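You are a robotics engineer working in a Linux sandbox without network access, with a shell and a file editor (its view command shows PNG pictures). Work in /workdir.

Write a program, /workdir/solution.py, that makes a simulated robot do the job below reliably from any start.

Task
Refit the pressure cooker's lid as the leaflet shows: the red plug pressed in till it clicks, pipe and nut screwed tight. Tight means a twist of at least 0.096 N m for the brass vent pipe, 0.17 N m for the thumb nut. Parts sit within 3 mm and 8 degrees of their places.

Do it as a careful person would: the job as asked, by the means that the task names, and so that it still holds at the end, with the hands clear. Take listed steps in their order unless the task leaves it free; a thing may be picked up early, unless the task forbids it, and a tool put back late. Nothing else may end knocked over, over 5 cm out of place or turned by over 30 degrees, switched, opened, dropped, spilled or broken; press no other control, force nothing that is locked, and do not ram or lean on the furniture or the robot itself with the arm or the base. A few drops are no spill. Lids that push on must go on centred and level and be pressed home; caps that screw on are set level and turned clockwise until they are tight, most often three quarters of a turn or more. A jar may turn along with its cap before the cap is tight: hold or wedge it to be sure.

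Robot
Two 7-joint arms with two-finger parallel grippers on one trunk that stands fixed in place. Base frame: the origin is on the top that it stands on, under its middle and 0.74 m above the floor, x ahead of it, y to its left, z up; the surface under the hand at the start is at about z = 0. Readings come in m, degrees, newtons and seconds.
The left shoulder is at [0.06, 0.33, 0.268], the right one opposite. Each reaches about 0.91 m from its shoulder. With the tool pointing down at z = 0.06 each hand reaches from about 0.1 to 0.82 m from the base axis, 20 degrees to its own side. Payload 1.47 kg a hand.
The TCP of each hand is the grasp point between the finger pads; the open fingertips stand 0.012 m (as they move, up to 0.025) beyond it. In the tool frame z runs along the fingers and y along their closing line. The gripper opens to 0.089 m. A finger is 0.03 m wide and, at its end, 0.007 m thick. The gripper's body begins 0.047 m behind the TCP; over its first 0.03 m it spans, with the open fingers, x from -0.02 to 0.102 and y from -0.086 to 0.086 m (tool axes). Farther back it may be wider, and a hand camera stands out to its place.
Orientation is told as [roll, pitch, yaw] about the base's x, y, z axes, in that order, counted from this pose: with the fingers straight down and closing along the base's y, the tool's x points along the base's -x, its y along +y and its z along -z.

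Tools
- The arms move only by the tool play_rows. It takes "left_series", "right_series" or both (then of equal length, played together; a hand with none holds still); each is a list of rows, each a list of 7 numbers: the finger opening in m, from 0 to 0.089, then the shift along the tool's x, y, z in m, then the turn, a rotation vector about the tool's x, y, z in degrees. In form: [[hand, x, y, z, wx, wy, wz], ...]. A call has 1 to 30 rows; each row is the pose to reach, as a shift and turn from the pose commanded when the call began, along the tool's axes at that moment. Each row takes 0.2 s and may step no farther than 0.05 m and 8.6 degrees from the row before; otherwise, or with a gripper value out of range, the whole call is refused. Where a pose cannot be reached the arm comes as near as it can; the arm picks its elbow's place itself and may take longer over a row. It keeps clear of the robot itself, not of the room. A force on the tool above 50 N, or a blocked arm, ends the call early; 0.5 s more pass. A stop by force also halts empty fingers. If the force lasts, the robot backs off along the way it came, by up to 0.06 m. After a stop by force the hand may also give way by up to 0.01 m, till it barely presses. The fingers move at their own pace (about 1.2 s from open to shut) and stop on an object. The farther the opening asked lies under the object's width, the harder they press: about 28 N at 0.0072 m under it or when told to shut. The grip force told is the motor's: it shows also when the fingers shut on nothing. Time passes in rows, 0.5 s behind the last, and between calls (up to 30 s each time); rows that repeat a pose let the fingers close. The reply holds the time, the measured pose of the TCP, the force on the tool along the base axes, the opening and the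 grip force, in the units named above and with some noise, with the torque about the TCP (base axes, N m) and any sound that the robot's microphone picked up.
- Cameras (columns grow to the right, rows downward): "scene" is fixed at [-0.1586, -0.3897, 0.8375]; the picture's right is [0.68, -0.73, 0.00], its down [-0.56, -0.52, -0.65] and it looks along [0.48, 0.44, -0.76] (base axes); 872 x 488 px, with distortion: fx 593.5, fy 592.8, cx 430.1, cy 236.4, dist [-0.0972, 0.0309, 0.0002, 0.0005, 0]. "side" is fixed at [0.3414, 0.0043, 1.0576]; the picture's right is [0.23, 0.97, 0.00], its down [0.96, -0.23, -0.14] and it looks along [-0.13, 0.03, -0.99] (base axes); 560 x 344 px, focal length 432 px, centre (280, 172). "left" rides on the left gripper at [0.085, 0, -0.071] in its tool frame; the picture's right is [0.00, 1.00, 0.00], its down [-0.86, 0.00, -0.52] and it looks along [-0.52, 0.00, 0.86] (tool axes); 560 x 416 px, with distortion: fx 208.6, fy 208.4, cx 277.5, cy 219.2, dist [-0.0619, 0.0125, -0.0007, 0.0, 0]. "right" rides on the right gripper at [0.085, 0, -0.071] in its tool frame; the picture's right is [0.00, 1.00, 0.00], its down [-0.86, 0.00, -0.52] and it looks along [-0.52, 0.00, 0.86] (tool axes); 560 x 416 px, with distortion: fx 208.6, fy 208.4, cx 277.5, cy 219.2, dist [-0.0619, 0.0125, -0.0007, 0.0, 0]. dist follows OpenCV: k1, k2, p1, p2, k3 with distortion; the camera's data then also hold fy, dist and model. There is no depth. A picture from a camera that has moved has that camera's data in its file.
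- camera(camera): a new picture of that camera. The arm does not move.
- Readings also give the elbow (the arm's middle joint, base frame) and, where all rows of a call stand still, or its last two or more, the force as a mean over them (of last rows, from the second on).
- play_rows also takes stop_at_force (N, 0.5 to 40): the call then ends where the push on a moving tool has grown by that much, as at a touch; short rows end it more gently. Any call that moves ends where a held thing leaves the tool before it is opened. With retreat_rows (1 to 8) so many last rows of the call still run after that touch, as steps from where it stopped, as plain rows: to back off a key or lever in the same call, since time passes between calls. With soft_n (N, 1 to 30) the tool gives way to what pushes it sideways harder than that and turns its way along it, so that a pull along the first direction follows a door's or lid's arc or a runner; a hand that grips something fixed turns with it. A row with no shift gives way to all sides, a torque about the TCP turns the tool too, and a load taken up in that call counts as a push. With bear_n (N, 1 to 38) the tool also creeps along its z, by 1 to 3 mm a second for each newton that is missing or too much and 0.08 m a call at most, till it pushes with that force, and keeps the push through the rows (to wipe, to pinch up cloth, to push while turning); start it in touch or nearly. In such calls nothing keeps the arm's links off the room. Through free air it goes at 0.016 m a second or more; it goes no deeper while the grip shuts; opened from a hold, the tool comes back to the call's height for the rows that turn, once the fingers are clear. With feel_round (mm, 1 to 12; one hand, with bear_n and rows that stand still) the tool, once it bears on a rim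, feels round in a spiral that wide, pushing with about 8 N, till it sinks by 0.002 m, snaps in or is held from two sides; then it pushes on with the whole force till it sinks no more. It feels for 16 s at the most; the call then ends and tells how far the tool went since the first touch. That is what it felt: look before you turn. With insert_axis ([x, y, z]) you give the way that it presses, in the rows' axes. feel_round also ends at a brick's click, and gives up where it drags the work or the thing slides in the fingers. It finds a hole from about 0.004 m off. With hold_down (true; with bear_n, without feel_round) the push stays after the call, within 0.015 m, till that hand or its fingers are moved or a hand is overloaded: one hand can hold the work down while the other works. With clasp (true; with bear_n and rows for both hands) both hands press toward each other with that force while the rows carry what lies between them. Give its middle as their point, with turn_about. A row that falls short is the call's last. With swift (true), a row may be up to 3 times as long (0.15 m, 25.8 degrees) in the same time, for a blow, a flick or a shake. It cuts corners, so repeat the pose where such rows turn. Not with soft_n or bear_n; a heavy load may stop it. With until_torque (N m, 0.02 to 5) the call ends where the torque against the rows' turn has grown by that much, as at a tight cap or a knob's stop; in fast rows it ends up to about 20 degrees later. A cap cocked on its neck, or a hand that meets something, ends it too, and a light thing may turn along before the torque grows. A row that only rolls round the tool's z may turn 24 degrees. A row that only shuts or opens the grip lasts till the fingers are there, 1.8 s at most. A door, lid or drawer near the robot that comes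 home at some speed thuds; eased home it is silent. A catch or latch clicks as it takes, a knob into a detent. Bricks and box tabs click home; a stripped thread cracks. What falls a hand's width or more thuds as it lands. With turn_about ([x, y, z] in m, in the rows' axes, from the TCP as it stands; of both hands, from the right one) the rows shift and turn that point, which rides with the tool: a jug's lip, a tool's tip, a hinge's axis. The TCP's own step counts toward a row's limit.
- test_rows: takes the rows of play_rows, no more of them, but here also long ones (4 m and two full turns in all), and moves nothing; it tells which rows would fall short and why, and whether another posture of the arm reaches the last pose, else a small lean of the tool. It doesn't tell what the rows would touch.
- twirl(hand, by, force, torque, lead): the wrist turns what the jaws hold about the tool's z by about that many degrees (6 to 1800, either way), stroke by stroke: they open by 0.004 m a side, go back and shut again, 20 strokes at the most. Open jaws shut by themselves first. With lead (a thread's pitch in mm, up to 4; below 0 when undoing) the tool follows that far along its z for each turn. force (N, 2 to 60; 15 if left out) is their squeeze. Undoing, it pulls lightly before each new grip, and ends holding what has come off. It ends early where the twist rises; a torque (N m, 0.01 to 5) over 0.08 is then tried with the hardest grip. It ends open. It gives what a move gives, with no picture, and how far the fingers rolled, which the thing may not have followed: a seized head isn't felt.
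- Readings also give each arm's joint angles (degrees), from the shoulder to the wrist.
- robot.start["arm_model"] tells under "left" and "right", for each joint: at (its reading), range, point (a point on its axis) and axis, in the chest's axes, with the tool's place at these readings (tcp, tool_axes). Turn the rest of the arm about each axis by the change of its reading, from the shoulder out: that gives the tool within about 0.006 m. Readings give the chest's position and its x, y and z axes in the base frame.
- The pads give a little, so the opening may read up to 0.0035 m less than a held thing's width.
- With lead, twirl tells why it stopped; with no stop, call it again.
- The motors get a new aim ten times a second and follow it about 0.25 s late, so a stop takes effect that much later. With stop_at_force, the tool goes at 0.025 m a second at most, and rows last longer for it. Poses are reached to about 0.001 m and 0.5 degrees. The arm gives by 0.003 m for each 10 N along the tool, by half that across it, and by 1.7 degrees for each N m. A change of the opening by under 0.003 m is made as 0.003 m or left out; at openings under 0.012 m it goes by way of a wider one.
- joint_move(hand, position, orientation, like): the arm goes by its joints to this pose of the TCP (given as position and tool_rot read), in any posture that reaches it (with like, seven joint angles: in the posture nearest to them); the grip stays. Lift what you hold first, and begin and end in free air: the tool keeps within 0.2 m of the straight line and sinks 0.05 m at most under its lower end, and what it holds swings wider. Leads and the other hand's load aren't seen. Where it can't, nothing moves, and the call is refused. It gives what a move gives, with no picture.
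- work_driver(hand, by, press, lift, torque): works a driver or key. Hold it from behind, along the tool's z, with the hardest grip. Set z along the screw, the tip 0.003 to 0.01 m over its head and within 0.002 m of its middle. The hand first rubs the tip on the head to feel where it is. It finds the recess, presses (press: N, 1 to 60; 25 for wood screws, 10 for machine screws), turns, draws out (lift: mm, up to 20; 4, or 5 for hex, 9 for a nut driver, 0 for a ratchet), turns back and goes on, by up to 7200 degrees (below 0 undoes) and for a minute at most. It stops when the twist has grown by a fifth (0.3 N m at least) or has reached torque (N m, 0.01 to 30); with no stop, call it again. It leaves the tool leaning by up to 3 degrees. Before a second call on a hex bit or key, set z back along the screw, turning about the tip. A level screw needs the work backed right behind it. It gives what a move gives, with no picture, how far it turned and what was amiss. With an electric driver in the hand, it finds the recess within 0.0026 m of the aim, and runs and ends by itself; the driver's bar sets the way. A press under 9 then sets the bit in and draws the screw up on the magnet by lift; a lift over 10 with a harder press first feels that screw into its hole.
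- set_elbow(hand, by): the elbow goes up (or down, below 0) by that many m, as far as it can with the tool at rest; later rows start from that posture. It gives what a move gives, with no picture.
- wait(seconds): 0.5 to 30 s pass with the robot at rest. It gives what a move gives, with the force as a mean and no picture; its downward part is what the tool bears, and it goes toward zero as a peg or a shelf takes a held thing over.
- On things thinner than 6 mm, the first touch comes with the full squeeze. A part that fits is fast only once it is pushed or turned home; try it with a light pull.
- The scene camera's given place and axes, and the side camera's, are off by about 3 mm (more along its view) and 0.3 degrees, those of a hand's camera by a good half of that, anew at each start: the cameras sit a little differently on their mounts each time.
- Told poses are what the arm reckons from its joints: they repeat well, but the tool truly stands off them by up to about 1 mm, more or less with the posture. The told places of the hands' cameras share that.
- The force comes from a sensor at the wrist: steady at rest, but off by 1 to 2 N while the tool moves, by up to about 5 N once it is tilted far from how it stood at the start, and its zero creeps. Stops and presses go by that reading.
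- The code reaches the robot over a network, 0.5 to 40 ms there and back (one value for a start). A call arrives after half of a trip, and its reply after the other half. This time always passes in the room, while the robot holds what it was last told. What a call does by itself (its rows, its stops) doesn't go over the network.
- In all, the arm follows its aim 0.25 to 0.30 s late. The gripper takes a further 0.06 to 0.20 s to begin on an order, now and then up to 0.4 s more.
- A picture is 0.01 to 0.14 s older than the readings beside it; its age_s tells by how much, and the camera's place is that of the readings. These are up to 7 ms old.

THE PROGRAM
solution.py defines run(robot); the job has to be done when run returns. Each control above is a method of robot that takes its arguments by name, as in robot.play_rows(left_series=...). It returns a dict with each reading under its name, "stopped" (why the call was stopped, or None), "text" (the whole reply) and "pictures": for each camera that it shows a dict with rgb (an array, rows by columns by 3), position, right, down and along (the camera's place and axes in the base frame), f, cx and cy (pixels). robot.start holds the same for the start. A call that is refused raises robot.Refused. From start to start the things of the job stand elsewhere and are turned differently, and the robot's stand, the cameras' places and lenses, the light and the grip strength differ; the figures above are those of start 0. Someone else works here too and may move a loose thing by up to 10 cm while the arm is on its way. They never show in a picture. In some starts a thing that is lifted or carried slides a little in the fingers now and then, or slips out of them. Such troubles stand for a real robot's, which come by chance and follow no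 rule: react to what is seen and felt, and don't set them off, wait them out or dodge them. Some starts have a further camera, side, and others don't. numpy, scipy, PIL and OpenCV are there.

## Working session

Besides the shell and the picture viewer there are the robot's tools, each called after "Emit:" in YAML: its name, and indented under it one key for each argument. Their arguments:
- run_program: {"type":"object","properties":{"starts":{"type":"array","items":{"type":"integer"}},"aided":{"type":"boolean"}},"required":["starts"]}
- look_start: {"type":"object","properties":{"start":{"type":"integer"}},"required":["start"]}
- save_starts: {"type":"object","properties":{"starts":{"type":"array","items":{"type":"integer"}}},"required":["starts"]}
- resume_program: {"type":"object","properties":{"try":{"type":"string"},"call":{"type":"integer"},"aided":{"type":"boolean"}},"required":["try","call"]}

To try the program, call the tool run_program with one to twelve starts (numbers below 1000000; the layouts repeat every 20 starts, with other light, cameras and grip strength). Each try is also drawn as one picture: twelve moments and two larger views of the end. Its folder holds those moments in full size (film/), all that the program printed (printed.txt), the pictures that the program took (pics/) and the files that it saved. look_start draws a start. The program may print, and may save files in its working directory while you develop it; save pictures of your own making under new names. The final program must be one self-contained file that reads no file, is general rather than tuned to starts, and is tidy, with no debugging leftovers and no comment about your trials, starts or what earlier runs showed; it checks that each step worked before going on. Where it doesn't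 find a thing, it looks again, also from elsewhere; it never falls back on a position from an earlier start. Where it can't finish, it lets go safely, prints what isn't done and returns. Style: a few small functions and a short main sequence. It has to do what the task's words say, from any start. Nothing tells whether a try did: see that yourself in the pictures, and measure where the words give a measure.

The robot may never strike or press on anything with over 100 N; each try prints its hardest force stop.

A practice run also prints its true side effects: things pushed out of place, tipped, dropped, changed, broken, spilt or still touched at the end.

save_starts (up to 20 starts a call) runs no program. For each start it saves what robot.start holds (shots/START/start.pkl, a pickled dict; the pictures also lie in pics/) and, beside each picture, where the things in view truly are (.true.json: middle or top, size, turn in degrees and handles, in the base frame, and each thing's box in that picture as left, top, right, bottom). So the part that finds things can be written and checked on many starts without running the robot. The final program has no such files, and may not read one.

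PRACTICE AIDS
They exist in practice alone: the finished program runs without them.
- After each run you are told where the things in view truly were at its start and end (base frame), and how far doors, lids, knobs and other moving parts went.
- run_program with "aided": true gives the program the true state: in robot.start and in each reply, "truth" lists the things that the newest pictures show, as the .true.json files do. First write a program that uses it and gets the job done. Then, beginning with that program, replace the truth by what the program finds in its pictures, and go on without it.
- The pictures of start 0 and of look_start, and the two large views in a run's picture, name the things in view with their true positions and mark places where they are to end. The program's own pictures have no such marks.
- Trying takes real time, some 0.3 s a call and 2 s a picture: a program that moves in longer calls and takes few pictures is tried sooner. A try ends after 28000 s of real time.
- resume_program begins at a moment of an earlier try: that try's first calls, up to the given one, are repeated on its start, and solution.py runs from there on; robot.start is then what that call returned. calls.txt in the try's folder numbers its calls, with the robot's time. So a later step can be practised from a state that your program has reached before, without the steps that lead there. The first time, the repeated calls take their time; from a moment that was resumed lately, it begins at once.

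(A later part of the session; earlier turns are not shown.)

Emit:
run_program:
  starts: [40,41,42,46,48,49,50,51,52,56,57,59]
  aided: true

```text
start 40: the program ran to its end; ended at 1164 s after 715 calls; force stops 0; side effects: none; picture: runs/033_start40/film.png
truly, at the start (base frame, m): small cooker lid middle [0.222, -0.067, 0.03], turned 116.0 degrees; yellow pressure pin middle [0.385, 0.144, 0.011], turned 44.0 degrees; valve weight middle [0.385, 0.229, 0.016], turned -109.0 degrees; black lid handle middle [0.407, -0.168, 0.008], turned 101.0 degrees; red safety plug middle [0.236, 0.083, 0.01], turned 117.0 degrees; brass vent pipe middle [0.272, 0.383, 0.01], turned -157.0 degrees; thumb nut middle [0.287, -0.224, 0.007], turned 157.0 degrees; leaflet middle [0.558, 0.029, 0.133], turned -90.0 degrees; valve board middle [0.23, 0.27, 0.009], turned -90.0 degrees
truly, at the end (base frame, m): small cooker lid middle [0.219, -0.069, 0.03], turned 114.0 degrees; yellow pressure pin middle [0.207, -0.114, 0.038], turned -8.0 degrees; valve weight middle [0.219, -0.069, 0.066], turned -163.0 degrees; black lid handle middle [0.172, 0.034, 0.038], turned 114.0 degrees; red safety plug middle [0.261, -0.089, 0.038], turned 112.0 degrees; brass vent pipe middle [0.219, -0.069, 0.047], turned 94.0 degrees; thumb nut middle [0.19, -0.005, 0.053], turned 126.0 degrees
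Setback: the right hand did not get through: stopped in row 2 (right hand): the held thing left the tool; the commanded pose is now the measured one
Setback: the nut is not in the fingers
Setback: the nut is upside down
Setback: the right hand did not get through: stopped in row 2 (right hand): the held thing left the tool; the commanded pose is now the measured one
The lid is refitted.
END calls 715 tests 27 t 1164 real 2206 cpu 80

start 41: the program ran to its end; ended at 974 s after 605 calls; force stops 0; side effects: none; picture: runs/033_start41/film.png
truly, at the start (base frame, m): small cooker lid middle [0.276, 0.037, 0.03], turned -69.0 degrees; yellow pressure pin middle [0.226, 0.513, 0.011], turned 132.0 degrees; valve weight middle [0.092, 0.019, 0.016], turned -94.0 degrees; black lid handle middle [0.335, -0.27, 0.008], turned -34.0 degrees; red safety plug middle [0.24, 0.245, 0.01], turned 42.0 degrees; brass vent pipe middle [0.301, 0.303, 0.01], turned 26.0 degrees; thumb nut middle [0.146, -0.131, 0.007], turned -70.0 degrees; leaflet middle [0.523, 0.026, 0.133], turned -88.0 degrees; valve board middle [0.18, 0.32, 0.009], turned -90.0 degrees
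truly, at the end (base frame, m): small cooker lid middle [0.278, 0.035, 0.03], turned -70.0 degrees; yellow pressure pin middle [0.294, 0.079, 0.038], turned 126.0 degrees; valve weight middle [0.279, 0.035, 0.066], turned -87.0 degrees; black lid handle middle [0.319, -0.071, 0.038], turned -69.0 degrees; red safety plug middle [0.238, 0.058, 0.038], turned 106.0 degrees; brass vent pipe middle [0.278, 0.035, 0.047], turned 129.0 degrees; thumb nut middle [0.303, -0.03, 0.053], turned 37.0 degrees
Setback: the handle is not in the fingers
The lid is refitted.
END calls 605 tests 40 t 974 real 1923 cpu 56

start 42: the program ran to its end; ended at 1252 s after 842 calls; force stops 1, the hardest at 50 N; side effects: none; picture: runs/033_start42/film.png
truly, at the start (base frame, m): small cooker lid middle [0.219, -0.011, 0.03], turned -34.0 degrees; yellow pressure pin middle [0.458, 0.173, 0.011], turned 97.0 degrees; valve weight middle [0.151, 0.241, 0.016], turned -131.0 degrees; black lid handle middle [0.226, -0.208, 0.008], turned 28.0 degrees; red safety plug middle [0.393, 0.094, 0.01], turned 16.0 degrees; brass vent pipe middle [0.467, 0.087, 0.01], turned 43.0 degrees; thumb nut middle [0.185, -0.392, 0.007], turned -152.0 degrees; valve board middle [0.28, 0.22, 0.009], turned -90.0 degrees; leaflet middle [0.624, -0.11, 0.133], turned -92.0 degrees
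truly, at the end (base frame, m): small cooker lid middle [0.225, -0.016, 0.03], turned -34.0 degrees; yellow pressure pin middle [0.212, 0.029, 0.038], turned 14.0 degrees; valve weight middle [0.225, -0.016, 0.066], turned -61.0 degrees; black lid handle middle [0.319, -0.079, 0.038], turned -34.0 degrees; red safety plug middle [0.178, -0.02, 0.038], turned -25.0 degrees; brass vent pipe middle [0.225, -0.016, 0.047], turned -12.0 degrees; thumb nut middle [0.282, -0.055, 0.053], turned -72.0 degrees
Setback: the pin is not in the fingers
Setback: the right hand did not get through: stopped in row 1 (right hand): the held thing left the tool; the commanded pose is now the measured one
Setback: the right hand did not get through: stopped in row 1 (right hand): the held thing left the tool; the commanded pose is now the measured one
The lid is refitted.
END calls 842 tests 91 t 1252 real 2361 cpu 78

start 46: the program ran to its end; ended at 2250 s after 1488 calls; force stops 0; side effects: none; picture: runs/033_start46/film.png
truly, at the start (base frame, m): small cooker lid middle [0.175, -0.117, 0.03], turned -178.0 degrees; yellow pressure pin middle [0.458, 0.066, 0.011], turned 92.0 degrees; valve weight middle [0.134, 0.027, 0.016], turned -178.0 degrees; black lid handle middle [0.369, -0.182, 0.008], turned -146.0 degrees; red safety plug middle [0.311, -0.044, 0.01], turned 12.0 degrees; brass vent pipe middle [0.284, 0.351, 0.01], turned -168.0 degrees; thumb nut middle [0.415, -0.062, 0.007], turned 9.0 degrees; leaflet middle [0.618, -0.061, 0.133], turned -92.0 degrees; valve board middle [0.28, 0.22, 0.009], turned -90.0 degrees
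truly, at the end (base frame, m): small cooker lid middle [0.176, -0.12, 0.03], turned -179.0 degrees; yellow pressure pin middle [0.213, -0.149, 0.038], turned 42.0 degrees; valve weight middle [0.175, -0.12, 0.066], turned 106.0 degrees; black lid handle middle [0.16, 0.089, 0.008], turned -158.0 degrees; red safety plug middle [0.211, -0.089, 0.038], turned 3.0 degrees; brass vent pipe middle [0.176, -0.12, 0.047], turned 152.0 degrees; thumb nut middle [0.415, -0.062, 0.007], turned 9.0 degrees
Setback: the left hand did not get through: out of reach
Setback: the left hand did not get through: out of reach
Setback: the left hand did not get through: out of reach
Setback: the left hand did not get through: out of reach
Setback: the left hand did not get through: out of reach
Setback: the left hand did not get through: out of reach
Setback: the left hand did not get through: out of reach
Setback: the left hand did not get through: out of reach
Setback: the left hand did not get through: out of reach
Setback: the left hand did not get through: out of reach
Setback: the left hand did not get through: out of reach
Setback: the left hand did not get through: out of reach
Setback: the left hand did not get through: out of reach
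Setback: the left hand did not get through: out of reach
Setback: the left hand did not get through: out of reach
Setback: the left hand did not get through: out of reach
Setback: the left hand did not get through: out of reach
Setback: the left hand did not get through: out of reach
Setback: the left hand did not get through: out of reach
Setback: the left hand did not get through: out of reach
Not done: handle, nut.
END calls 1488 tests 83 t 2250 real 3328 cpu 176

start 48: the program ran to its end; ended at 814 s after 473 calls; force stops 0; side effects: none; picture: runs/033_start48/film.png
truly, at the start (base frame, m): small cooker lid middle [0.381, -0.095, 0.03], turned 79.0 degrees; yellow pressure pin middle [0.35, 0.05, 0.011], turned 33.0 degrees; valve weight middle [0.227, 0.349, 0.016], turned -58.0 degrees; black lid handle middle [0.059, -0.111, 0.008], turned 14.0 degrees; red safety plug middle [0.436, 0.086, 0.01], turned -2.0 degrees; brass vent pipe middle [0.434, 0.173, 0.01], turned -152.0 degrees; thumb nut middle [0.454, -0.273, 0.007], turned -111.0 degrees; leaflet middle [0.606, -0.061, 0.133], turned -90.0 degrees; valve board middle [0.28, 0.22, 0.009], turned -90.0 degrees
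truly, at the end (base frame, m): small cooker lid middle [0.379, -0.095, 0.03], turned 75.0 degrees; yellow pressure pin middle [0.341, -0.122, 0.038], turned 18.0 degrees; valve weight middle [0.379, -0.094, 0.066], turned -98.0 degrees; black lid handle middle [0.407, 0.015, 0.038], turned 75.0 degrees; red safety plug middle [0.399, -0.137, 0.038], turned -30.0 degrees; brass vent pipe middle [0.379, -0.095, 0.047], turned 133.0 degrees; thumb nut middle [0.397, -0.027, 0.053], turned 31.0 degrees
The lid is refitted.
END calls 473 tests 14 t 814 real 1603 cpu 45

start 49: the program ran to its end; ended at 1178 s after 748 calls; force stops 0; side effects: none; picture: runs/033_start49/film.png
truly, at the start (base frame, m): small cooker lid middle [0.285, 0.054, 0.03], turned -90.0 degrees; yellow pressure pin middle [0.166, 0.021, 0.011], turned 6.0 degrees; valve weight middle [0.427, 0.079, 0.016], turned 111.0 degrees; black lid handle middle [0.266, -0.208, 0.008], turned -94.0 degrees; red safety plug middle [0.138, 0.19, 0.01], turned 103.0 degrees; brass vent pipe middle [0.264, 0.386, 0.01], turned -13.0 degrees; thumb nut middle [0.249, -0.324, 0.007], turned 89.0 degrees; leaflet middle [0.574, -0.03, 0.133], turned -88.0 degrees; valve board middle [0.23, 0.27, 0.009], turned -90.0 degrees
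truly, at the end (base frame, m): small cooker lid middle [0.286, 0.05, 0.03], turned -92.0 degrees; yellow pressure pin middle [0.317, 0.085, 0.038], turned -43.0 degrees; valve weight middle [0.286, 0.05, 0.066], turned 104.0 degrees; black lid handle middle [0.283, -0.063, 0.038], turned -92.0 degrees; red safety plug middle [0.258, 0.087, 0.038], turned 7.0 degrees; brass vent pipe middle [0.286, 0.05, 0.047], turned 17.0 degrees; thumb nut middle [0.284, -0.02, 0.053], turned -168.0 degrees
Setback: the left hand did not get through: stopped in row 1 (left hand): the held thing left the tool; the commanded pose is now the measured one
Setback: row 1 steps farther than a row can; nothing moved
Setback: the left hand did not get through: stopped in row 2 (left hand): the held thing left the tool; the commanded pose is now the measured one
The lid is refitted.
END calls 748 tests 61 t 1178 real 2195 cpu 74

start 50: the program ran to its end; ended at 1166 s after 766 calls; force stops 0; side effects: none; picture: runs/033_start50/film.png
truly, at the start (base frame, m): small cooker lid middle [0.422, 0.068, 0.03], turned 95.0 degrees; yellow pressure pin middle [0.418, 0.236, 0.011], turned -15.0 degrees; valve weight middle [0.185, 0.304, 0.016], turned 83.0 degrees; black lid handle middle [0.388, -0.152, 0.008], turned 104.0 degrees; red safety plug middle [0.276, 0.111, 0.01], turned -72.0 degrees; brass vent pipe middle [0.409, 0.359, 0.01], turned 128.0 degrees; thumb nut middle [0.464, -0.144, 0.007], turned -5.0 degrees; valve board middle [0.28, 0.32, 0.009], turned -90.0 degrees; leaflet middle [0.636, 0.033, 0.133], turned -90.0 degrees
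truly, at the end (base frame, m): small cooker lid middle [0.42, 0.066, 0.03], turned 94.0 degrees; yellow pressure pin middle [0.393, 0.029, 0.038], turned -41.0 degrees; valve weight middle [0.421, 0.066, 0.066], turned -46.0 degrees; black lid handle middle [0.412, 0.179, 0.038], turned 94.0 degrees; red safety plug middle [0.453, 0.032, 0.038], turned -67.0 degrees; brass vent pipe middle [0.42, 0.066, 0.047], turned -40.0 degrees; thumb nut middle [0.416, 0.136, 0.053], turned -54.0 degrees
Setback: the pipe is not in the fingers
Setback: the right hand did not get through: stopped in row 5 (right hand): the held thing left the tool; the commanded pose is now the measured one
Setback: the nut is upside down
The lid is refitted.
END calls 766 tests 51 t 1166 real 2226 cpu 73

start 51: the program ran to its end; ended at 889 s after 558 calls; force stops 0; side effects: none; picture: runs/033_start51/film.png
truly, at the start (base frame, m): small cooker lid middle [0.324, 0.031, 0.03], turned -87.0 degrees; yellow pressure pin middle [0.162, 0.354, 0.011], turned 180.0 degrees; valve weight middle [0.316, 0.259, 0.016], turned -37.0 degrees; black lid handle middle [0.161, -0.145, 0.008], turned -173.0 degrees; red safety plug middle [0.318, 0.156, 0.01], turned 21.0 degrees; brass vent pipe middle [0.112, 0.13, 0.01], turned -91.0 degrees; thumb nut middle [0.372, -0.155, 0.007], turned 133.0 degrees; leaflet middle [0.566, -0.046, 0.133], turned -95.0 degrees; valve board middle [0.23, 0.32, 0.009], turned -90.0 degrees
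truly, at the end (base frame, m): small cooker lid middle [0.327, 0.032, 0.03], turned -90.0 degrees; yellow pressure pin middle [0.357, 0.069, 0.038], turned -134.0 degrees; valve weight middle [0.327, 0.033, 0.066], turned -72.0 degrees; black lid handle middle [0.329, -0.081, 0.038], turned -89.0 degrees; red safety plug middle [0.297, 0.068, 0.038], turned 59.0 degrees; brass vent pipe middle [0.327, 0.032, 0.047], turned 130.0 degrees; thumb nut middle [0.328, -0.037, 0.053], turned -51.0 degrees
The lid is refitted.
END calls 558 tests 30 t 889 real 1760 cpu 48

start 52: the program ran to its end; ended at 838 s after 521 calls; force stops 0; side effects: none; picture: runs/033_start52/film.png
truly, at the start (base frame, m): small cooker lid middle [0.253, 0.078, 0.03], turned -88.0 degrees; yellow pressure pin middle [0.339, 0.211, 0.011], turned -26.0 degrees; valve weight middle [0.278, 0.217, 0.016], turned -157.0 degrees; black lid handle middle [0.126, -0.112, 0.008], turned -16.0 degrees; red safety plug middle [0.298, 0.267, 0.01], turned -7.0 degrees; brass vent pipe middle [0.244, 0.339, 0.01], turned -32.0 degrees; thumb nut middle [0.253, -0.063, 0.007], turned 161.0 degrees; leaflet middle [0.478, 0.068, 0.133], turned -94.0 degrees; valve board middle [0.18, 0.32, 0.009], turned -90.0 degrees
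truly, at the end (base frame, m): small cooker lid middle [0.253, 0.077, 0.03], turned -89.0 degrees; yellow pressure pin middle [0.283, 0.113, 0.038], turned -27.0 degrees; valve weight middle [0.253, 0.077, 0.066], turned -180.0 degrees; black lid handle middle [0.256, -0.036, 0.038], turned -89.0 degrees; red safety plug middle [0.223, 0.113, 0.038], turned -123.0 degrees; brass vent pipe middle [0.253, 0.077, 0.047], turned 143.0 degrees; thumb nut middle [0.254, 0.007, 0.053], turned -51.0 degrees
The lid is refitted.
END calls 521 tests 20 t 838 real 1779 cpu 47

start 56: the program ran to its end; ended at 801 s after 504 calls; force stops 0; side effects: none; picture: runs/033_start56/film.png
truly, at the start (base frame, m): small cooker lid middle [0.266, -0.019, 0.03], turned -101.0 degrees; yellow pressure pin middle [0.442, 0.013, 0.011], turned 69.0 degrees; valve weight middle [0.316, 0.31, 0.016], turned -19.0 degrees; black lid handle middle [0.268, -0.257, 0.008], turned 179.0 degrees; red safety plug middle [0.241, -0.158, 0.01], turned 146.0 degrees; brass vent pipe middle [0.168, 0.128, 0.01], turned 154.0 degrees; thumb nut middle [0.408, -0.146, 0.007], turned -11.0 degrees; leaflet middle [0.584, -0.05, 0.133], turned -90.0 degrees; valve board middle [0.23, 0.22, 0.009], turned -90.0 degrees
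truly, at the end (base frame, m): small cooker lid middle [0.267, -0.021, 0.03], turned -103.0 degrees; yellow pressure pin middle [0.305, 0.007, 0.038], turned 85.0 degrees; valve weight middle [0.268, -0.021, 0.066], turned -79.0 degrees; black lid handle middle [0.242, -0.131, 0.038], turned -103.0 degrees; red safety plug middle [0.246, 0.021, 0.038], turned 162.0 degrees; brass vent pipe middle [0.267, -0.021, 0.047], turned 113.0 degrees; thumb nut middle [0.251, -0.089, 0.053], turned 96.0 degrees
The lid is refitted.
END calls 504 tests 27 t 800 real 1672 cpu 47

start 57: the program ran to its end; ended at 801 s after 485 calls; force stops 0; side effects: none; picture: runs/033_start57/film.png
truly, at the start (base frame, m): small cooker lid middle [0.332, 0.088, 0.03], turned 81.0 degrees; yellow pressure pin middle [0.358, 0.397, 0.011], turned -91.0 degrees; valve weight middle [0.477, 0.135, 0.016], turned -8.0 degrees; black lid handle middle [0.243, -0.177, 0.008], turned 13.0 degrees; red safety plug middle [0.337, 0.221, 0.01], turned 25.0 degrees; brass vent pipe middle [0.194, 0.4, 0.01], turned -158.0 degrees; thumb nut middle [0.379, -0.122, 0.007], turned -105.0 degrees; leaflet middle [0.62, 0.085, 0.133], turned -89.0 degrees; valve board middle [0.28, 0.42, 0.009], turned -90.0 degrees
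truly, at the end (base frame, m): small cooker lid middle [0.334, 0.088, 0.03], turned 77.0 degrees; yellow pressure pin middle [0.297, 0.059, 0.038], turned -149.0 degrees; valve weight middle [0.334, 0.088, 0.066], turned -8.0 degrees; black lid handle middle [0.357, 0.199, 0.038], turned 78.0 degrees; red safety plug middle [0.355, 0.047, 0.038], turned 53.0 degrees; brass vent pipe middle [0.334, 0.088, 0.047], turned 132.0 degrees; thumb nut middle [0.349, 0.157, 0.053], turned 11.0 degrees; valve board middle [0.28, 0.42, 0.009], turned -90.0 degrees
The lid is refitted.
END calls 485 tests 16 t 801 real 1697 cpu 43

start 59: the program ran to its end; ended at 858 s after 517 calls; force stops 0; side effects: none; picture: runs/033_start59/film.png
truly, at the start (base frame, m): small cooker lid middle [0.35, 0.021, 0.03], turned 172.0 degrees; yellow pressure pin middle [0.181, -0.06, 0.011], turned -51.0 degrees; valve weight middle [0.382, 0.176, 0.016], turned 8.0 degrees; black lid handle middle [0.294, -0.197, 0.008], turned -60.0 degrees; red safety plug middle [0.37, 0.343, 0.01], turned -50.0 degrees; brass vent pipe middle [0.195, 0.144, 0.01], turned 4.0 degrees; thumb nut middle [0.382, -0.293, 0.007], turned 37.0 degrees; valve board middle [0.28, 0.27, 0.009], turned -90.0 degrees; leaflet middle [0.627, -0.04, 0.133], turned -91.0 degrees
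truly, at the end (base frame, m): small cooker lid middle [0.351, 0.021, 0.03], turned 171.0 degrees; yellow pressure pin middle [0.382, -0.015, 0.038], turned -68.0 degrees; valve weight middle [0.352, 0.021, 0.066], turned -10.0 degrees; black lid handle middle [0.239, 0.038, 0.038], turned 171.0 degrees; red safety plug middle [0.392, 0.044, 0.038], turned -93.0 degrees; brass vent pipe middle [0.351, 0.021, 0.047], turned 124.0 degrees; thumb nut middle [0.282, 0.032, 0.053], turned -177.0 degrees
Setback: the right hand did not get through: stopped in row 1 (right hand): the held thing left the tool; the commanded pose is now the measured one
The lid is refitted.
END calls 517 tests 17 t 858 real 1738 cpu 52
```

```bash
cd /workdir && mkdir -p bak5 && cp p?.py dbg.py bak5/ && wc -l p?.py dbg.py && cat p1.py
```

```text
  221 p1.py
  375 p2.py
  346 p3.py
  467 p4.py
    9 pp.py
  106 dbg.py
 1524 total
"""Refit the pressure cooker's lid: plug, pin, vent pipe, weight, handle and thumb nut.

Lengths are in metres and angles in degrees. A pose, of a hand or of a thing,
is [x, y, z, yaw, pitch] in the base frame.
"""
from collections import namedtuple
from functools import partial
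from itertools import islice, product

import cv2
import numpy as np
from scipy import ndimage
from scipy.spatial.transform import Rotation


class Setback(Exception):
    """A step did not work out; it may be tried again after a new look."""


# ---------------------------------------------------------------- geometry

def axes(pose):
    return Rotation.from_euler('yz', [pose[4], pose[3]], degrees=True).as_matrix()


def placed(points, pose):
    """Points given in a pose's own frame, in the base frame."""
    return np.asarray(points) @ axes(pose).T + pose[:3]


def shifted(pose, offset):
    """The pose moved along its own axes."""
    return np.r_[placed(offset, pose), pose[3:]]


def raised(pose, by):
    return pose + np.array([0, 0, by, 0, 0])


def turned(pose, by):
    return pose + np.array([0, 0, 0, by, 0])


def carried(grip, part, goal):
    """The hand's pose that brings a part, gripped as given, to a goal pose."""
    turn = (goal[3:] - part[3:]) * [1, np.cos(np.radians(grip[3] - part[3]))]
    return np.r_[placed((grip[:3] - part[:3]) @ axes(part), goal), grip[3:] + turn]


def wrap(angle):
    return (angle + 180) % 360 - 180


def alike(pose, other):
    return np.all(np.abs(pose - other) <= [0.012, 0.012, 0.003, 14, 1])


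def steps(start, end, reach=0.04, turn=7.5):
    """Poses on the straight way from start to end, a row apart."""
    way = end - start
    count = int(max(np.linalg.norm(way[:3]) / reach, np.hypot(*way[3:]) / turn)) + 1
    return list(np.linspace(start, end, count + 1)[1:])


# -------------------------------------------------------------------- hands

TOOL = np.array([-1, 1, -1])    # the tool's axes in those of a hand's pose
TIP = 0.025                     # fingertips beyond the TCP
TWIST = 135                     # how far the wrist may turn from its middle
CAMERA_AXES = ('right', 'down', 'along')
PARK = (0.3, 0.62, 0.35)
PARK_JOINTS = [-50, -20, 0, 117, 0, 83, 0]


class Hand:
    def __init__(self, robot, name):
        self.robot, self.name = robot, name
        self.side = 1 if name == 'left' else -1
        start = robot.start
        self.shoulder = np.add(start['arm_model'][name]['point'][0], start['chest position'])
        self.base = self.shoulder[:2]
        self.mount = np.zeros(6)    # correction of the camera's place, once measured
        self.load = None            # points of the held part in the hand's frame
        self.sounds = ''
        self.read(start)
        self.gap = min(self.width, 0.089)
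        position, turn = self.told
        picture = start['pictures'][name]
        self.camera = turn.inv().apply([picture['position'] - position, *map(picture.get, CAMERA_AXES)])

    def bearing(self, point):
        return np.degrees(np.arctan2(point[1] - self.base[1], point[0] - self.base[0]))

    def wound(self, pose, near=0):
        """The pose with the yaw that the wrist reaches nearest to this much off its middle."""
        middle = self.bearing(pose) + 180 + near
        return np.r_[pose[:3], middle + wrap(pose[3] - middle), pose[4]]

    def twist(self, pose):
        return pose[3] - self.bearing(pose) - 180

    def at_ease(self, pose):
        """Whether the wrist is neither turned too far nor folded in too near to the shoulder."""
        x, y, z = (placed([0, 0, 0.247], pose) - self.shoulder) @ axes(pose)
        return abs(self.twist(pose)) <= TWIST and np.hypot(np.hypot(x, y) - 0.076, z) > 0.17

    def serves(self, point):
        """Whether a point is neither too near nor too far for this hand to work at."""
        return 0.25 < np.linalg.norm(point[:2] - self.base) < 0.65

    def holding(self):
        return self.width > self.gap + 0.002

    def read(self, reply, expected=None):
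        """Take in a reply. The commanded pose is tracked, as single readings scatter about it."""
        value = lambda key: np.array(reply[f'{self.name}_{key}'], float)
        position, angles = value('position'), value('tool_rot')
        turn = Rotation.from_euler('xyz', angles, degrees=True)
        self.pose = self.wound(np.r_[position, angles[2], angles[1]],
                               self.side * value('joint angles')[6])
        self.width, self.force, self.moment = value('finger_gap'), value('wrist_force'), value('moment')
        self.sounds += str(reply.get('heard') or '')
        self.aim = self.told = position, turn
        if expected is not None and np.linalg.norm(position - expected[:3]) < 0.004:
            meant = Rotation.from_matrix(axes(expected))
            self.aim = (expected[:3] + 0.35 * (position - expected[:3]),
                        meant * Rotation.from_rotvec(0.35 * (meant.inv() * turn).as_rotvec()))
        return reply['stopped'] if 'stopped' in reply else None

    def series(self, poses):
        position, back = self.aim[0], self.aim[1].inv()
        rows, last = [], np.zeros(3)
        for pose in poses:
            turn = (back * Rotation.from_matrix(axes(pose))).as_rotvec(degrees=True)
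            other_way = turn * (1 - 360 / max(np.linalg.norm(turn), 1))
            last = min(turn, other_way, key=lambda t: np.linalg.norm(t - last))
            rows.append([self.gap, *TOOL * back.apply(pose[:3] - position), *TOOL * last])
        return {f'{self.name}_series': np.array(rows).tolist()}

    def can_follow(self, legs):
        """Whether the arm reaches all along the way, clear of the robot itself."""
        stride = -(-sum(map(len, legs)) // (30 - len(legs)))
        sparse = [pose for leg in legs for pose in leg[::-stride][::-1]]
        try:
            return 'every row is in reach' in self.robot.test_rows(**self.series(sparse))['text']
        except self.robot.Refused:
            return False

    def follow(self, poses, **options):
        """Play the poses; returns why the arm stopped early, if it did."""
        for first in range(0, len(poses), 20):
            chunk = poses[first:first + 20]
            reply = self.robot.play_rows(**self.series(chunk), **options)
            stop = self.read(reply, None if reply['stopped'] else chunk[-1])
            if stop:
                return stop

    def move(self, legs):
        """Go through free air, leg by leg."""
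        for leg in legs:
            miss = lambda: np.linalg.norm(self.pose[:3] - leg[-1][:3])
            stop = self.follow(leg)
            if not stop and miss() > 0.003:
                stop = self.follow(steps(self.pose, leg[-1]))
            if stop or miss() > 0.01:
                raise Setback(f'the {self.name} hand did not get through: {stop or "out of reach"}')

    def go(self, pose):
        self.move([steps(self.pose, pose)])

    def settle(self, pose):
        """Go to a pose and correct what the joints leave over."""
        for _ in range(3):
            self.move([steps(self.pose, pose) + [pose]])
            if np.linalg.norm(self.pose[:2] - pose[:2]) < 0.0004:
                break

    def feel(self, pose, force=3):
        """Go slowly toward a pose; true if something was touched on the way."""
        return bool(self.follow(steps(self.pose, pose, 0.004), stop_at_force=force))

    def roll(self, turns, **options):
        """Rows on the spot, turned clockwise by these angles."""
        rows = [[self.gap, 0, 0, 0, 0, 0, float(turn)] for turn in turns]
        return self.read(self.robot.play_rows(**{f'{self.name}_series': rows}, **options))

    def grip(self, gap):
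        self.gap = float(gap)
        self.roll([0])

    def swing(self, start, end, draw=0):
        """Poses from start to end on an arc about the arm's own base, drawn in by a share on the way."""
        polar = lambda p: np.r_[np.linalg.norm(p[:2] - self.base), np.radians(self.bearing(p)), p[2:]]
        count = len(steps(start, end, 0.028 / (1 + draw)))
        arc = np.linspace(polar(start), polar(end), count + 1)
        arc[:, 0] += draw * (0.28 - arc[:, 0]) * np.sin(np.linspace(0, np.pi, count + 1))
        return [np.r_[self.base + p[0] * np.array([np.cos(p[1]), np.sin(p[1])]), p[2:]] for p in arc[1:]]

    def parking(self):
        place = np.multiply(PARK, [1, self.side, 1])
        return np.r_[place, self.bearing(place) + 180, 0]

    def parked(self):
        return np.linalg.norm(self.pose[:3] - self.parking()[:3]) < 0.02

    def straighten(self):
        """Give the parked arm its plain posture again."""
        place = self.parking()
        try:
            self.read(self.robot.joint_move(hand=self.name, position=place[:3].tolist(), like=PARK_JOINTS,
                                            orientation=[0, 0, float(wrap(place[3]))]))
        except self.robot.Refused:
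            pass

    def picture(self):
        """A picture at rest. The camera's place is reckoned from the hand's, so that its error turns with it."""
        self.read(self.robot.wait(seconds=0.5), np.r_[self.aim[0], self.pose[3:]])
        position, turn = self.told
        eye, *directions = turn.apply(self.camera)
        return {**self.robot.camera(camera=self.name)['pictures'][self.name],
                'position': position + eye, **dict(zip(CAMERA_AXES, directions))}
```

```bash
cd /workdir && cat p4.py
```

```text
# ---------------------------------------------------------------------- job

LOOKOUTS = [(0.27, 0.22, 0.26), (0.26, 0.08, 0.22), (0.3, 0.38, 0.22)]
ATTEMPTS = 20       # how often the job is taken up again after a setback
MOST_TURN = 15      # how far the lid may be left turned after the screwing


class Job:
    def __init__(self, robot):
        self.robot = robot
        self.hands = [Hand(robot, 'left'), Hand(robot, 'right')]
        self.table = Table(self.hands)
        self.table.learn(self.view(hand, robot.start['pictures'][hand.name]) for hand in self.hands)
        self.held = None        # hand, name and move of the part that was taken last
        self.pattern = None     # how that part looked in the fingers before it was lifted
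        self.unfinished = {}    # how parts were held that are in their seats, but not yet known to be home
        self.missed = []        # grips that did not work
        self.heading = None     # the way that the lid pointed at first

    # looking

    def view(self, hand, picture=None):
        picture = picture or hand.picture()
        solids = finger_boxes(hand.width) + ([] if hand.load is None else [hand.load])
        return View(picture, hand.mount, [placed(points, hand.pose) for points in solids])

    def look_round(self, hand, spot, twists):
        """Views from one spot with the wrist turned by these angles."""
        self.make_room(hand)
        views = []
        for twist in twists if hand.twist(hand.pose) > 0 else twists[::-1]:
            self.travel(hand, np.r_[spot, hand.bearing(spot) + 180 + twist, 0])
            views.append(self.view(hand))
        return views

    def survey(self, wanted):
        """Look over the table, from further places if need be, till these things are found."""
        table, views = self.table, {}
        for lookout in LOOKOUTS:
            for hand in sorted(self.hands, key=Hand.parked):
                spot = np.multiply(lookout, [1, hand.side, 1])
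                views.update(dict.fromkeys(self.look_round(hand, spot, (135, 45, -45, -135)), hand))
            table.learn(views)
            if table.find('lid', views) and not all(hand.mount.any() for hand in self.hands):
                for hand in sorted(self.hands, key=Hand.parked):
                    self.tried(self.calibrate, hand)
                for view, hand in views.items():
                    view.mounted(hand.mount)
                table.learn(views, afresh=True)
            missing = ['lid']
            if table.find('lid', views):
                if self.heading is None:
                    self.heading = table.things['lid'][3]
                table.check_seats(views)
                loose = [name for name in ('plug', 'pipe', 'pin', 'handle', 'weight', 'nut') if name not in table.seated]
                missing = [name for name in loose if not table.find(name, views) and name in wanted]
            if not missing:
                return
        raise Setback(f'not found: {", ".join(missing)}')

    def calibrate(self, hand):
        """Measure how the hand's camera sits, from three views of the lid."""
        views = self.look_round(hand, np.r_[self.table.things['lid'][:2], 0.15], (110, 0, -110))
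        if not self.table.find('lid', views):
            raise Setback('the lid is not where it was')
        hand.mount, self.table.things['lid'] = measure_mount(self.table.lid, views, self.table.things['lid'])

    def sight_lid(self, hand, view):
        """Measure the lid anew; if it has moved, look for it from higher up and return false."""
        lid = refine(self.table.lid, [view], self.table.things['lid'], 25)
        if agreement(self.table.lid, lid, [view]) > 0.45:
            self.table.things['lid'] = lid
            return True
        if not self.table.find('lid', self.look_round(hand, np.r_[hand.pose[:2], 0.27], (90, 0, -90))):
            raise Setback('the lid is not where it was')
        return False

    # moving

    def travel(self, hand, pose, name=None):
        """Take the hand through free air to a pose; name is the part that it goes to."""
        if 'lid' in self.table.things:
            legs = Space(self.table.heights(name)).route(hand, hand.pose, pose, hand.width, hand.load)
        else:
            up = np.r_[hand.pose[:2], max(hand.pose[2], 0.26), hand.pose[3:]]
            legs = [steps(hand.pose, up), hand.swing(up, pose)]
        if legs is None:
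            raise Setback(f'no free way for the {hand.name} hand')
        hand.move(legs)

    def park(self, hand):
        if not hand.parked():
            self.travel(hand, hand.parking())
            hand.straighten()

    def make_room(self, hand):
        for other in self.hands:
            if other is not hand:
                self.park(other)

    def options(self, name, aside):
        """Grips and goals for a part: to its seat, else onto its foot, else to a better place."""
        pose = self.table.things[name]
        if pose[4]:
            yield next_grips(name, pose), partial(resting_goals, pitch=0 if pose[4] == 90 else TIPPED)
        elif not aside:
            yield next_grips(name, pose), seat_goals
        yield plain_grips(name, pose), partial(resting_goals, pitch=pose[4])
        if name == 'handle':
            yield plain_grips(name, pose, skews=(30, -30)), partial(resting_goals, pitch=0)

    def plan(self, name, aside):
        """A hand and the best move that it can make with the part."""
        spot = self.table.things[name][:2]
        awkward = lambda hand: abs(np.linalg.norm(spot - hand.base) - 0.25) + 0.08 * hand.parked()
        space = Space(self.table.heights(name))
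        for grips, goals in self.options(name, aside):
            for hand in sorted(self.hands, key=awkward):
                moves = [move for move in ranked(space, hand, grips)
                         if not any(alike(move.grip, grip) for grip in self.missed)]
                if moves:
                    self.make_room(hand)
                for move, legs in islice(reachable(space, hand, moves), 3):
                    move = first_goal(space, hand, name, goals(self.table, hand, name, move), hover(move.grip), legs)
                    if move:
                        return hand, move
        raise Setback(f'the {name} is out of reach')

    # handling

    def pick(self, hand, name, move):
        """Go to a part, look and take it; returns the move as made, or None if it needs a new plan."""
        hand.grip(move.gap)
        self.travel(hand, hover(move.grip), name)
        views = [self.view(hand)]
        self.table.learn(views)
        self.table.things[name] = move.rest
        if not self.table.find(name, views):
            raise Setback(f'the {name} is not where it was')
        seen = self.table.things[name]
        seen[3] = move.rest[3] + wrap(seen[3] - move.rest[3])
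        grip = carried(move.grip, move.rest, seen)
        if not (alike(seen, move.rest)
                and Space(self.table.heights(name)).room(steps(hover(grip), grip, 0.015), move.gap)):
            return None
        self.missed.append(grip)
        hand.settle(shifted(grip, [0, 0, 0.04]))
        if hand.feel(grip, 4):
            raise Setback(f'the fingers met something at the {name}')
        hand.settle(grip)
        move = move._replace(grip=hand.pose, part=carried(move.part, move.rest, seen))
        hand.grip(move.width - 0.005 if name in ('plug', 'pin', 'weight') else 0)
        hand.load, self.held = held_points(name, move), (hand, name, move)
        del self.table.things[name]
        self.check_hold()
        self.missed.pop()
        if not move.taker:
            self.note_hold()
        hand.go(raised(hand.pose, 0.01))
        hand.go(hover(hand.pose))
        return move

    def note_hold(self):
        """Look where the part sits between the fingers while it still rests on the table."""
        hand, name, move = self.held
        view = View(hand.picture(), hand.mount)
        part = carried(move.part, move.grip, hand.pose)
        along, across = offset(SHAPES[name], view, part, hand.pose, (0.0032, 0.0016))
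        move = move._replace(grip=shifted(move.grip, [-0.7 * along, -across, 0]))
        self.held = hand, name, move
        self.pattern = view.pattern(held_face(name, move, hand.pose))

    def present_hold(self):
        """The held part's move, corrected for what it has slid in the fingers since."""
        hand, name, move = self.held
        view = View(hand.picture(), hand.mount)
        return max((slid(name, move, by) for by in np.arange(0, 9, 0.25)),
                   key=lambda guess: self.pattern @ view.pattern(held_face(name, guess, hand.pose)))

    def check_hold(self):
        hand, name, move = self.held
        if not hand.holding() or abs(hand.width - move.width) > 0.004:
            raise Setback(f'the {name} is not in the fingers')

    def let_go(self):
        hand, _, move = self.held
        hand.grip(np.clip(hand.width + 0.006, move.gap, 0.089))
        hand.load = None
        hand.go(hover(hand.pose))

    def put_down(self, move):
        hand, name, _ = self.held
        down = hand.wound(carried(move.grip, move.part, move.goal))
        self.travel(hand, raised(down, HOVER))
        hand.go(raised(down, 0.015))
        if not hand.holding():
            raise Setback(f'the {name} is not in the fingers')
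        hand.feel(raised(down, -0.001), 4)
        self.let_go()
        self.table.things[name] = at_rest(name, move.goal)
        self.table.used.append(move.goal)

    def fetch(self, name, aside=False):
        """Get a part into a hand, ready for its seat; or, with aside, just move it to a free spot."""
        for _ in range(10):
            if name not in self.table.things or 'lid' not in self.table.things:
                self.survey([name])
            hand, move = self.plan(name, aside)
            if not hand.mount.any():
                self.calibrate(hand)
                continue
            move = self.pick(hand, name, move)
            if move and not move.taker:
                return
            if move:
                self.put_down(move)
                if aside:
                    return
        raise Setback(f'no good grip on the {name}')

    def viewpoint(self, down):
        """Where to look from: over the seat, or beside the lid with the handle, which would hide it."""
        if self.held[1] != 'handle':
            return raised(down, HOVER)
        middle = np.r_[self.table.things['lid'][:2], down[2:]]
        sides = [shifted(middle, [0.035, side, HOVER + 0.005]) for side in (0.08, -0.08)]
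        return min(sides, key=lambda pose: abs(pose[0] - 0.27))

    def aim(self):
        """Look at the lid, then from just over the seat at the part; returns the hand's pose with it seated."""
        hand, name, move = self.held
        for _ in range(3):
            down = self.seated_hand(move)
            self.travel(hand, self.viewpoint(down))
            self.check_hold()
            view = self.view(hand)
            if self.sight_lid(hand, view) and np.linalg.norm(self.seated_hand(move)[:2] - down[:2]) < 0.015:
                break
        else:
            raise Setback('the lid cannot be measured')
        for height in (HOVER, PARTS[name].depth + 0.012):
            hand.go(raised(self.seated_hand(move), height))
        self.check_hold()
        down = self.seated_hand(self.present_hold())
        if name == 'nut':
            stud = self.table.lid.stud(self.table.things['lid'])
            down[:2] += offset(STUD, view, stud, np.zeros(5), (0.0032, 0.0032))
        return down

    def seated_hand(self, move):
        hand, name, _ = self.held
        seat = raised(self.table.seat(name), PARTS[name].proud)
        if name != 'handle':
            seat[3] = move.goal[3]
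        return hand.wound(carried(move.grip, move.part, seat))

    def insert(self, down):
        """Lower the held part into its seat, feeling for the way in if it lands on the rim."""
        hand, name, move = self.held
        drop = PARTS[name].depth - PARTS[name].proud
        high = lambda: hand.pose[2] > down[2] + min(0.55 * drop, 0.004)
        hand.settle(raised(down, drop + 0.004))
        hand.feel(raised(down, -0.004), 3)
        if high() or PARTS[name].torque:
            hand.roll([0] * 10, bear_n=6)
        if high():
            hand.roll([0] * 10, bear_n=7, feel_round=3)
        sunk = hand.pose[2] < down[2] - 0.0033
        if not (high() or sunk):
            return True
        hand.go(raised(hand.pose, HOVER))
        if sunk and name == 'nut':      # it looks alike both ways up, but takes the thread one way only
            self.held = hand, name, move._replace(part=np.r_[move.part[:4], 180])
            raise Setback('the nut is upside down')
        return False

    def touch(self, hand, name):
        """Bring the shut fingertips down on a seated part; returns how high it stands over its place."""
        top = np.r_[raised(self.table.seat(name), SHAPES[name].height / 2 + TIP)[:3], hand.pose[3], 0]
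        hand.grip(0)
        hand.go(raised(top, 0.02))
        hand.feel(raised(top, -0.005), 2.5)
        return hand.pose[2] - top[2]

    def press_home(self, hand):
        for force in (15, 25, 32, 38, 38):
            if 'snap' not in hand.sounds and 'click' not in hand.sounds:
                hand.roll([0] * 4, bear_n=force)
        return 'snap' in hand.sounds or 'click' in hand.sounds

    def regrip(self, pose):
        """Open, turn back to a pose and shut again; returns the wrist's reading with no twist on it."""
        hand, name, _ = self.held
        hand.grip(PARTS[name].width + 0.008)
        back = hand.pose[3] - pose[3]
        hand.roll(np.linspace(0, back, int(abs(back) / 22) + 2)[1:])
        hand.settle(pose)
        zero = hand.moment[2]
        hand.grip(0)
        if not hand.holding():
            self.table.seated.remove(name)
        self.check_hold()
        return zero

    def tighten(self, pose):
        """Turn on slowly, pressing the lid down, till the twist is well over what the part needs.
        Where the fingers slip on the knurl, they take it again at another angle."""
        hand, name, _ = self.held
        most = 0
        for angle, press in ((0, 10), (10, 10), (20, 10), (5, 13), (15, 13), (25, 13)):
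            zero, twists = self.regrip(turned(pose, -angle)), [0]
            while len(twists) < 5 and twists[-1] > max(twists) - 0.025:
                hand.roll([1.5, 3, 4.5], bear_n=press)
                twists.append((hand.moment[2] - zero) * (hand.pose[2] > pose[2] - 0.004))
                if twists[-1] > PARTS[name].torque + 0.04:
                    return True
            most = max(most, *twists)
            if most < 0.05:
                break
        return most > PARTS[name].torque + 0.02

    def screw(self):
        """Run the part down its thread stroke by stroke, and tighten it."""
        hand, name, move = self.held
        level = PARTS[name].seat[2] + PARTS[name].bite + TIP + 0.0028
        start = np.r_[hand.pose[:2], level, hand.pose[3], 0]
        if hand.gap > 0:
            self.regrip(start)
        for _ in range(3600 // move.stroke):
            stopped = hand.roll(np.arange(6, move.stroke + 1, 6), bear_n=5, until_torque=0.07)
            if stopped and self.tighten(start):
                return
            self.regrip(start)
        raise Setback(f'the {name} does not get tight')

    def clear_for_handle(self):
        """Move the nut aside if the handle would come to lie over it."""
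        nut = self.table.things.get('nut')
        covered = footprint(placed(SHAPES['handle'].points, self.table.seat('handle')), 0.04)
        if nut is not None and covered[cells(nut)]:
            self.fetch('nut', aside=True)

    def set_in(self, name):
        if name == 'handle':
            self.clear_for_handle()
        self.fetch(name)
        self.held[0].sounds = ''
        if not (self.insert(self.aim()) or self.insert(self.aim())):
            raise Setback(f'the {name} does not go into its seat')
        self.table.seated.append(name)
        self.unfinished[name] = self.held

    def come_back(self, name):
        """Bring the hand round a seated part again, to finish what a setback broke off."""
        hand, _, move = self.held = self.unfinished[name]
        self.make_room(hand)
        hand.grip(opening(move.width))
        for _ in range(2):
            self.travel(hand, raised(self.seated_hand(move), HOVER))
            self.sight_lid(hand, self.view(hand))
        hand.go(raised(self.seated_hand(move), 0.04))
        if hand.feel(self.seated_hand(move)):
            raise Setback(f'the fingers met something at the {name}')
        hand.load = held_points(name, move)

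    def check_seated(self):
        """Feel that the part stands at its height; the plug is then pressed home."""
        hand, name, _ = self.held
        excess = self.touch(hand, name) - 0.001 * (name == 'plug')
        clicked = name != 'plug' or (abs(excess) < 0.003 and self.press_home(hand))
        hand.go(hover(hand.pose))
        if excess < -0.003 or (excess > 0.003 and not PARTS[name].torque):
            self.table.seated.remove(name)
            self.table.things[name] = raised(self.table.seat(name), max(excess, 0))
        if abs(excess) > 0.003 or not clicked:
            raise Setback(f'the {name} is not home')

    def fit(self, name):
        if name in self.table.seated:
            self.come_back(name)
        else:
            self.set_in(name)
        if PARTS[name].torque:
            self.screw()
        self.let_go()
        if name != 'handle':
            self.check_seated()
        del self.unfinished[name]

    def lid_turn(self):
        return wrap(self.table.things['lid'][3] - self.heading)

    def turn_back(self):
        """Turn the lid, by its handle, to point as it did at first."""
        lid, space = self.table.things['lid'], Space(self.table.heights('handle'))
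        home = turned(lid, -self.lid_turn())
        for hand in sorted(self.hands, key=Hand.parked):
            self.make_room(hand)
            moves = ranked(space, hand, plain_grips('handle', self.table.seat('handle')))
            for move, legs in reachable(space, hand, moves):
                way = steps(move.grip, carried(move.grip, lid, home), 0.008)
                if space.room(way + [hover(way[-1])], move.gap) and hand.can_follow(legs[:-1] + [way]):
                    hand.grip(move.gap)
                    hand.move(legs[:-1])
                    hand.grip(0)
                    hand.follow(way, stop_at_force=12)
                    self.table.things['lid'][3] += hand.pose[3] - move.grip[3]
                    hand.grip(move.gap)
                    hand.go(hover(hand.pose))
                    return

    def to_do(self):
        return [name for name in PARTS if name in self.unfinished or name not in self.table.seated]

    def refit(self):
        """Fit the parts that are left, in their order, and look the lid over."""
        while self.to_do():
            self.fit(self.to_do()[0])
        self.survey([])
        if not self.to_do() and abs(self.lid_turn()) > MOST_TURN:
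            self.turn_back()
            self.survey([])
        if self.to_do() or abs(self.lid_turn()) > MOST_TURN:
            raise Setback('the lid is not as it should be')

    def recover(self):
        """Get the hands empty and up again after a setback."""
        if self.held and self.held[0].load is not None:
            hand, name, move = self.held
            if name in self.table.seated or not hand.holding() or hand.pose[2] < move.grip[2] + 0.005:
                self.let_go()
            else:
                goals = resting_goals(self.table, hand, name, move, move.part[4])
                self.put_down(first_goal(Space(self.table.heights()), hand, name, goals, hand.pose)
                              or move._replace(goal=move.part))
        for hand in self.hands:
            if hand.pose[2] < 0.095:
                hand.go(hover(hand.pose))

    def withdraw(self, hand):
        if hand.load is not None:
            self.let_go()
        self.park(hand)

    def tried(self, step, *args):
        """Make a step; if it meets a setback, say so and return false."""
        try:
            step(*args)
        except (Setback, self.robot.Refused) as setback:
            print(f'Setback: {setback}')
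            return False
        return True


def run(robot):
    job = Job(robot)
    job.tried(job.survey, PARTS)
    for _ in range(ATTEMPTS):
        if job.tried(job.refit):
            break
        job.tried(job.recover) or job.tried(job.recover)
        job.tried(job.survey, job.to_do()[:1])
    for hand in sorted(job.hands, key=Hand.parked):
        job.tried(job.withdraw, hand)
    print(f'Not done: {", ".join(job.to_do())}.' if job.to_do() else 'The lid is refitted.')
```

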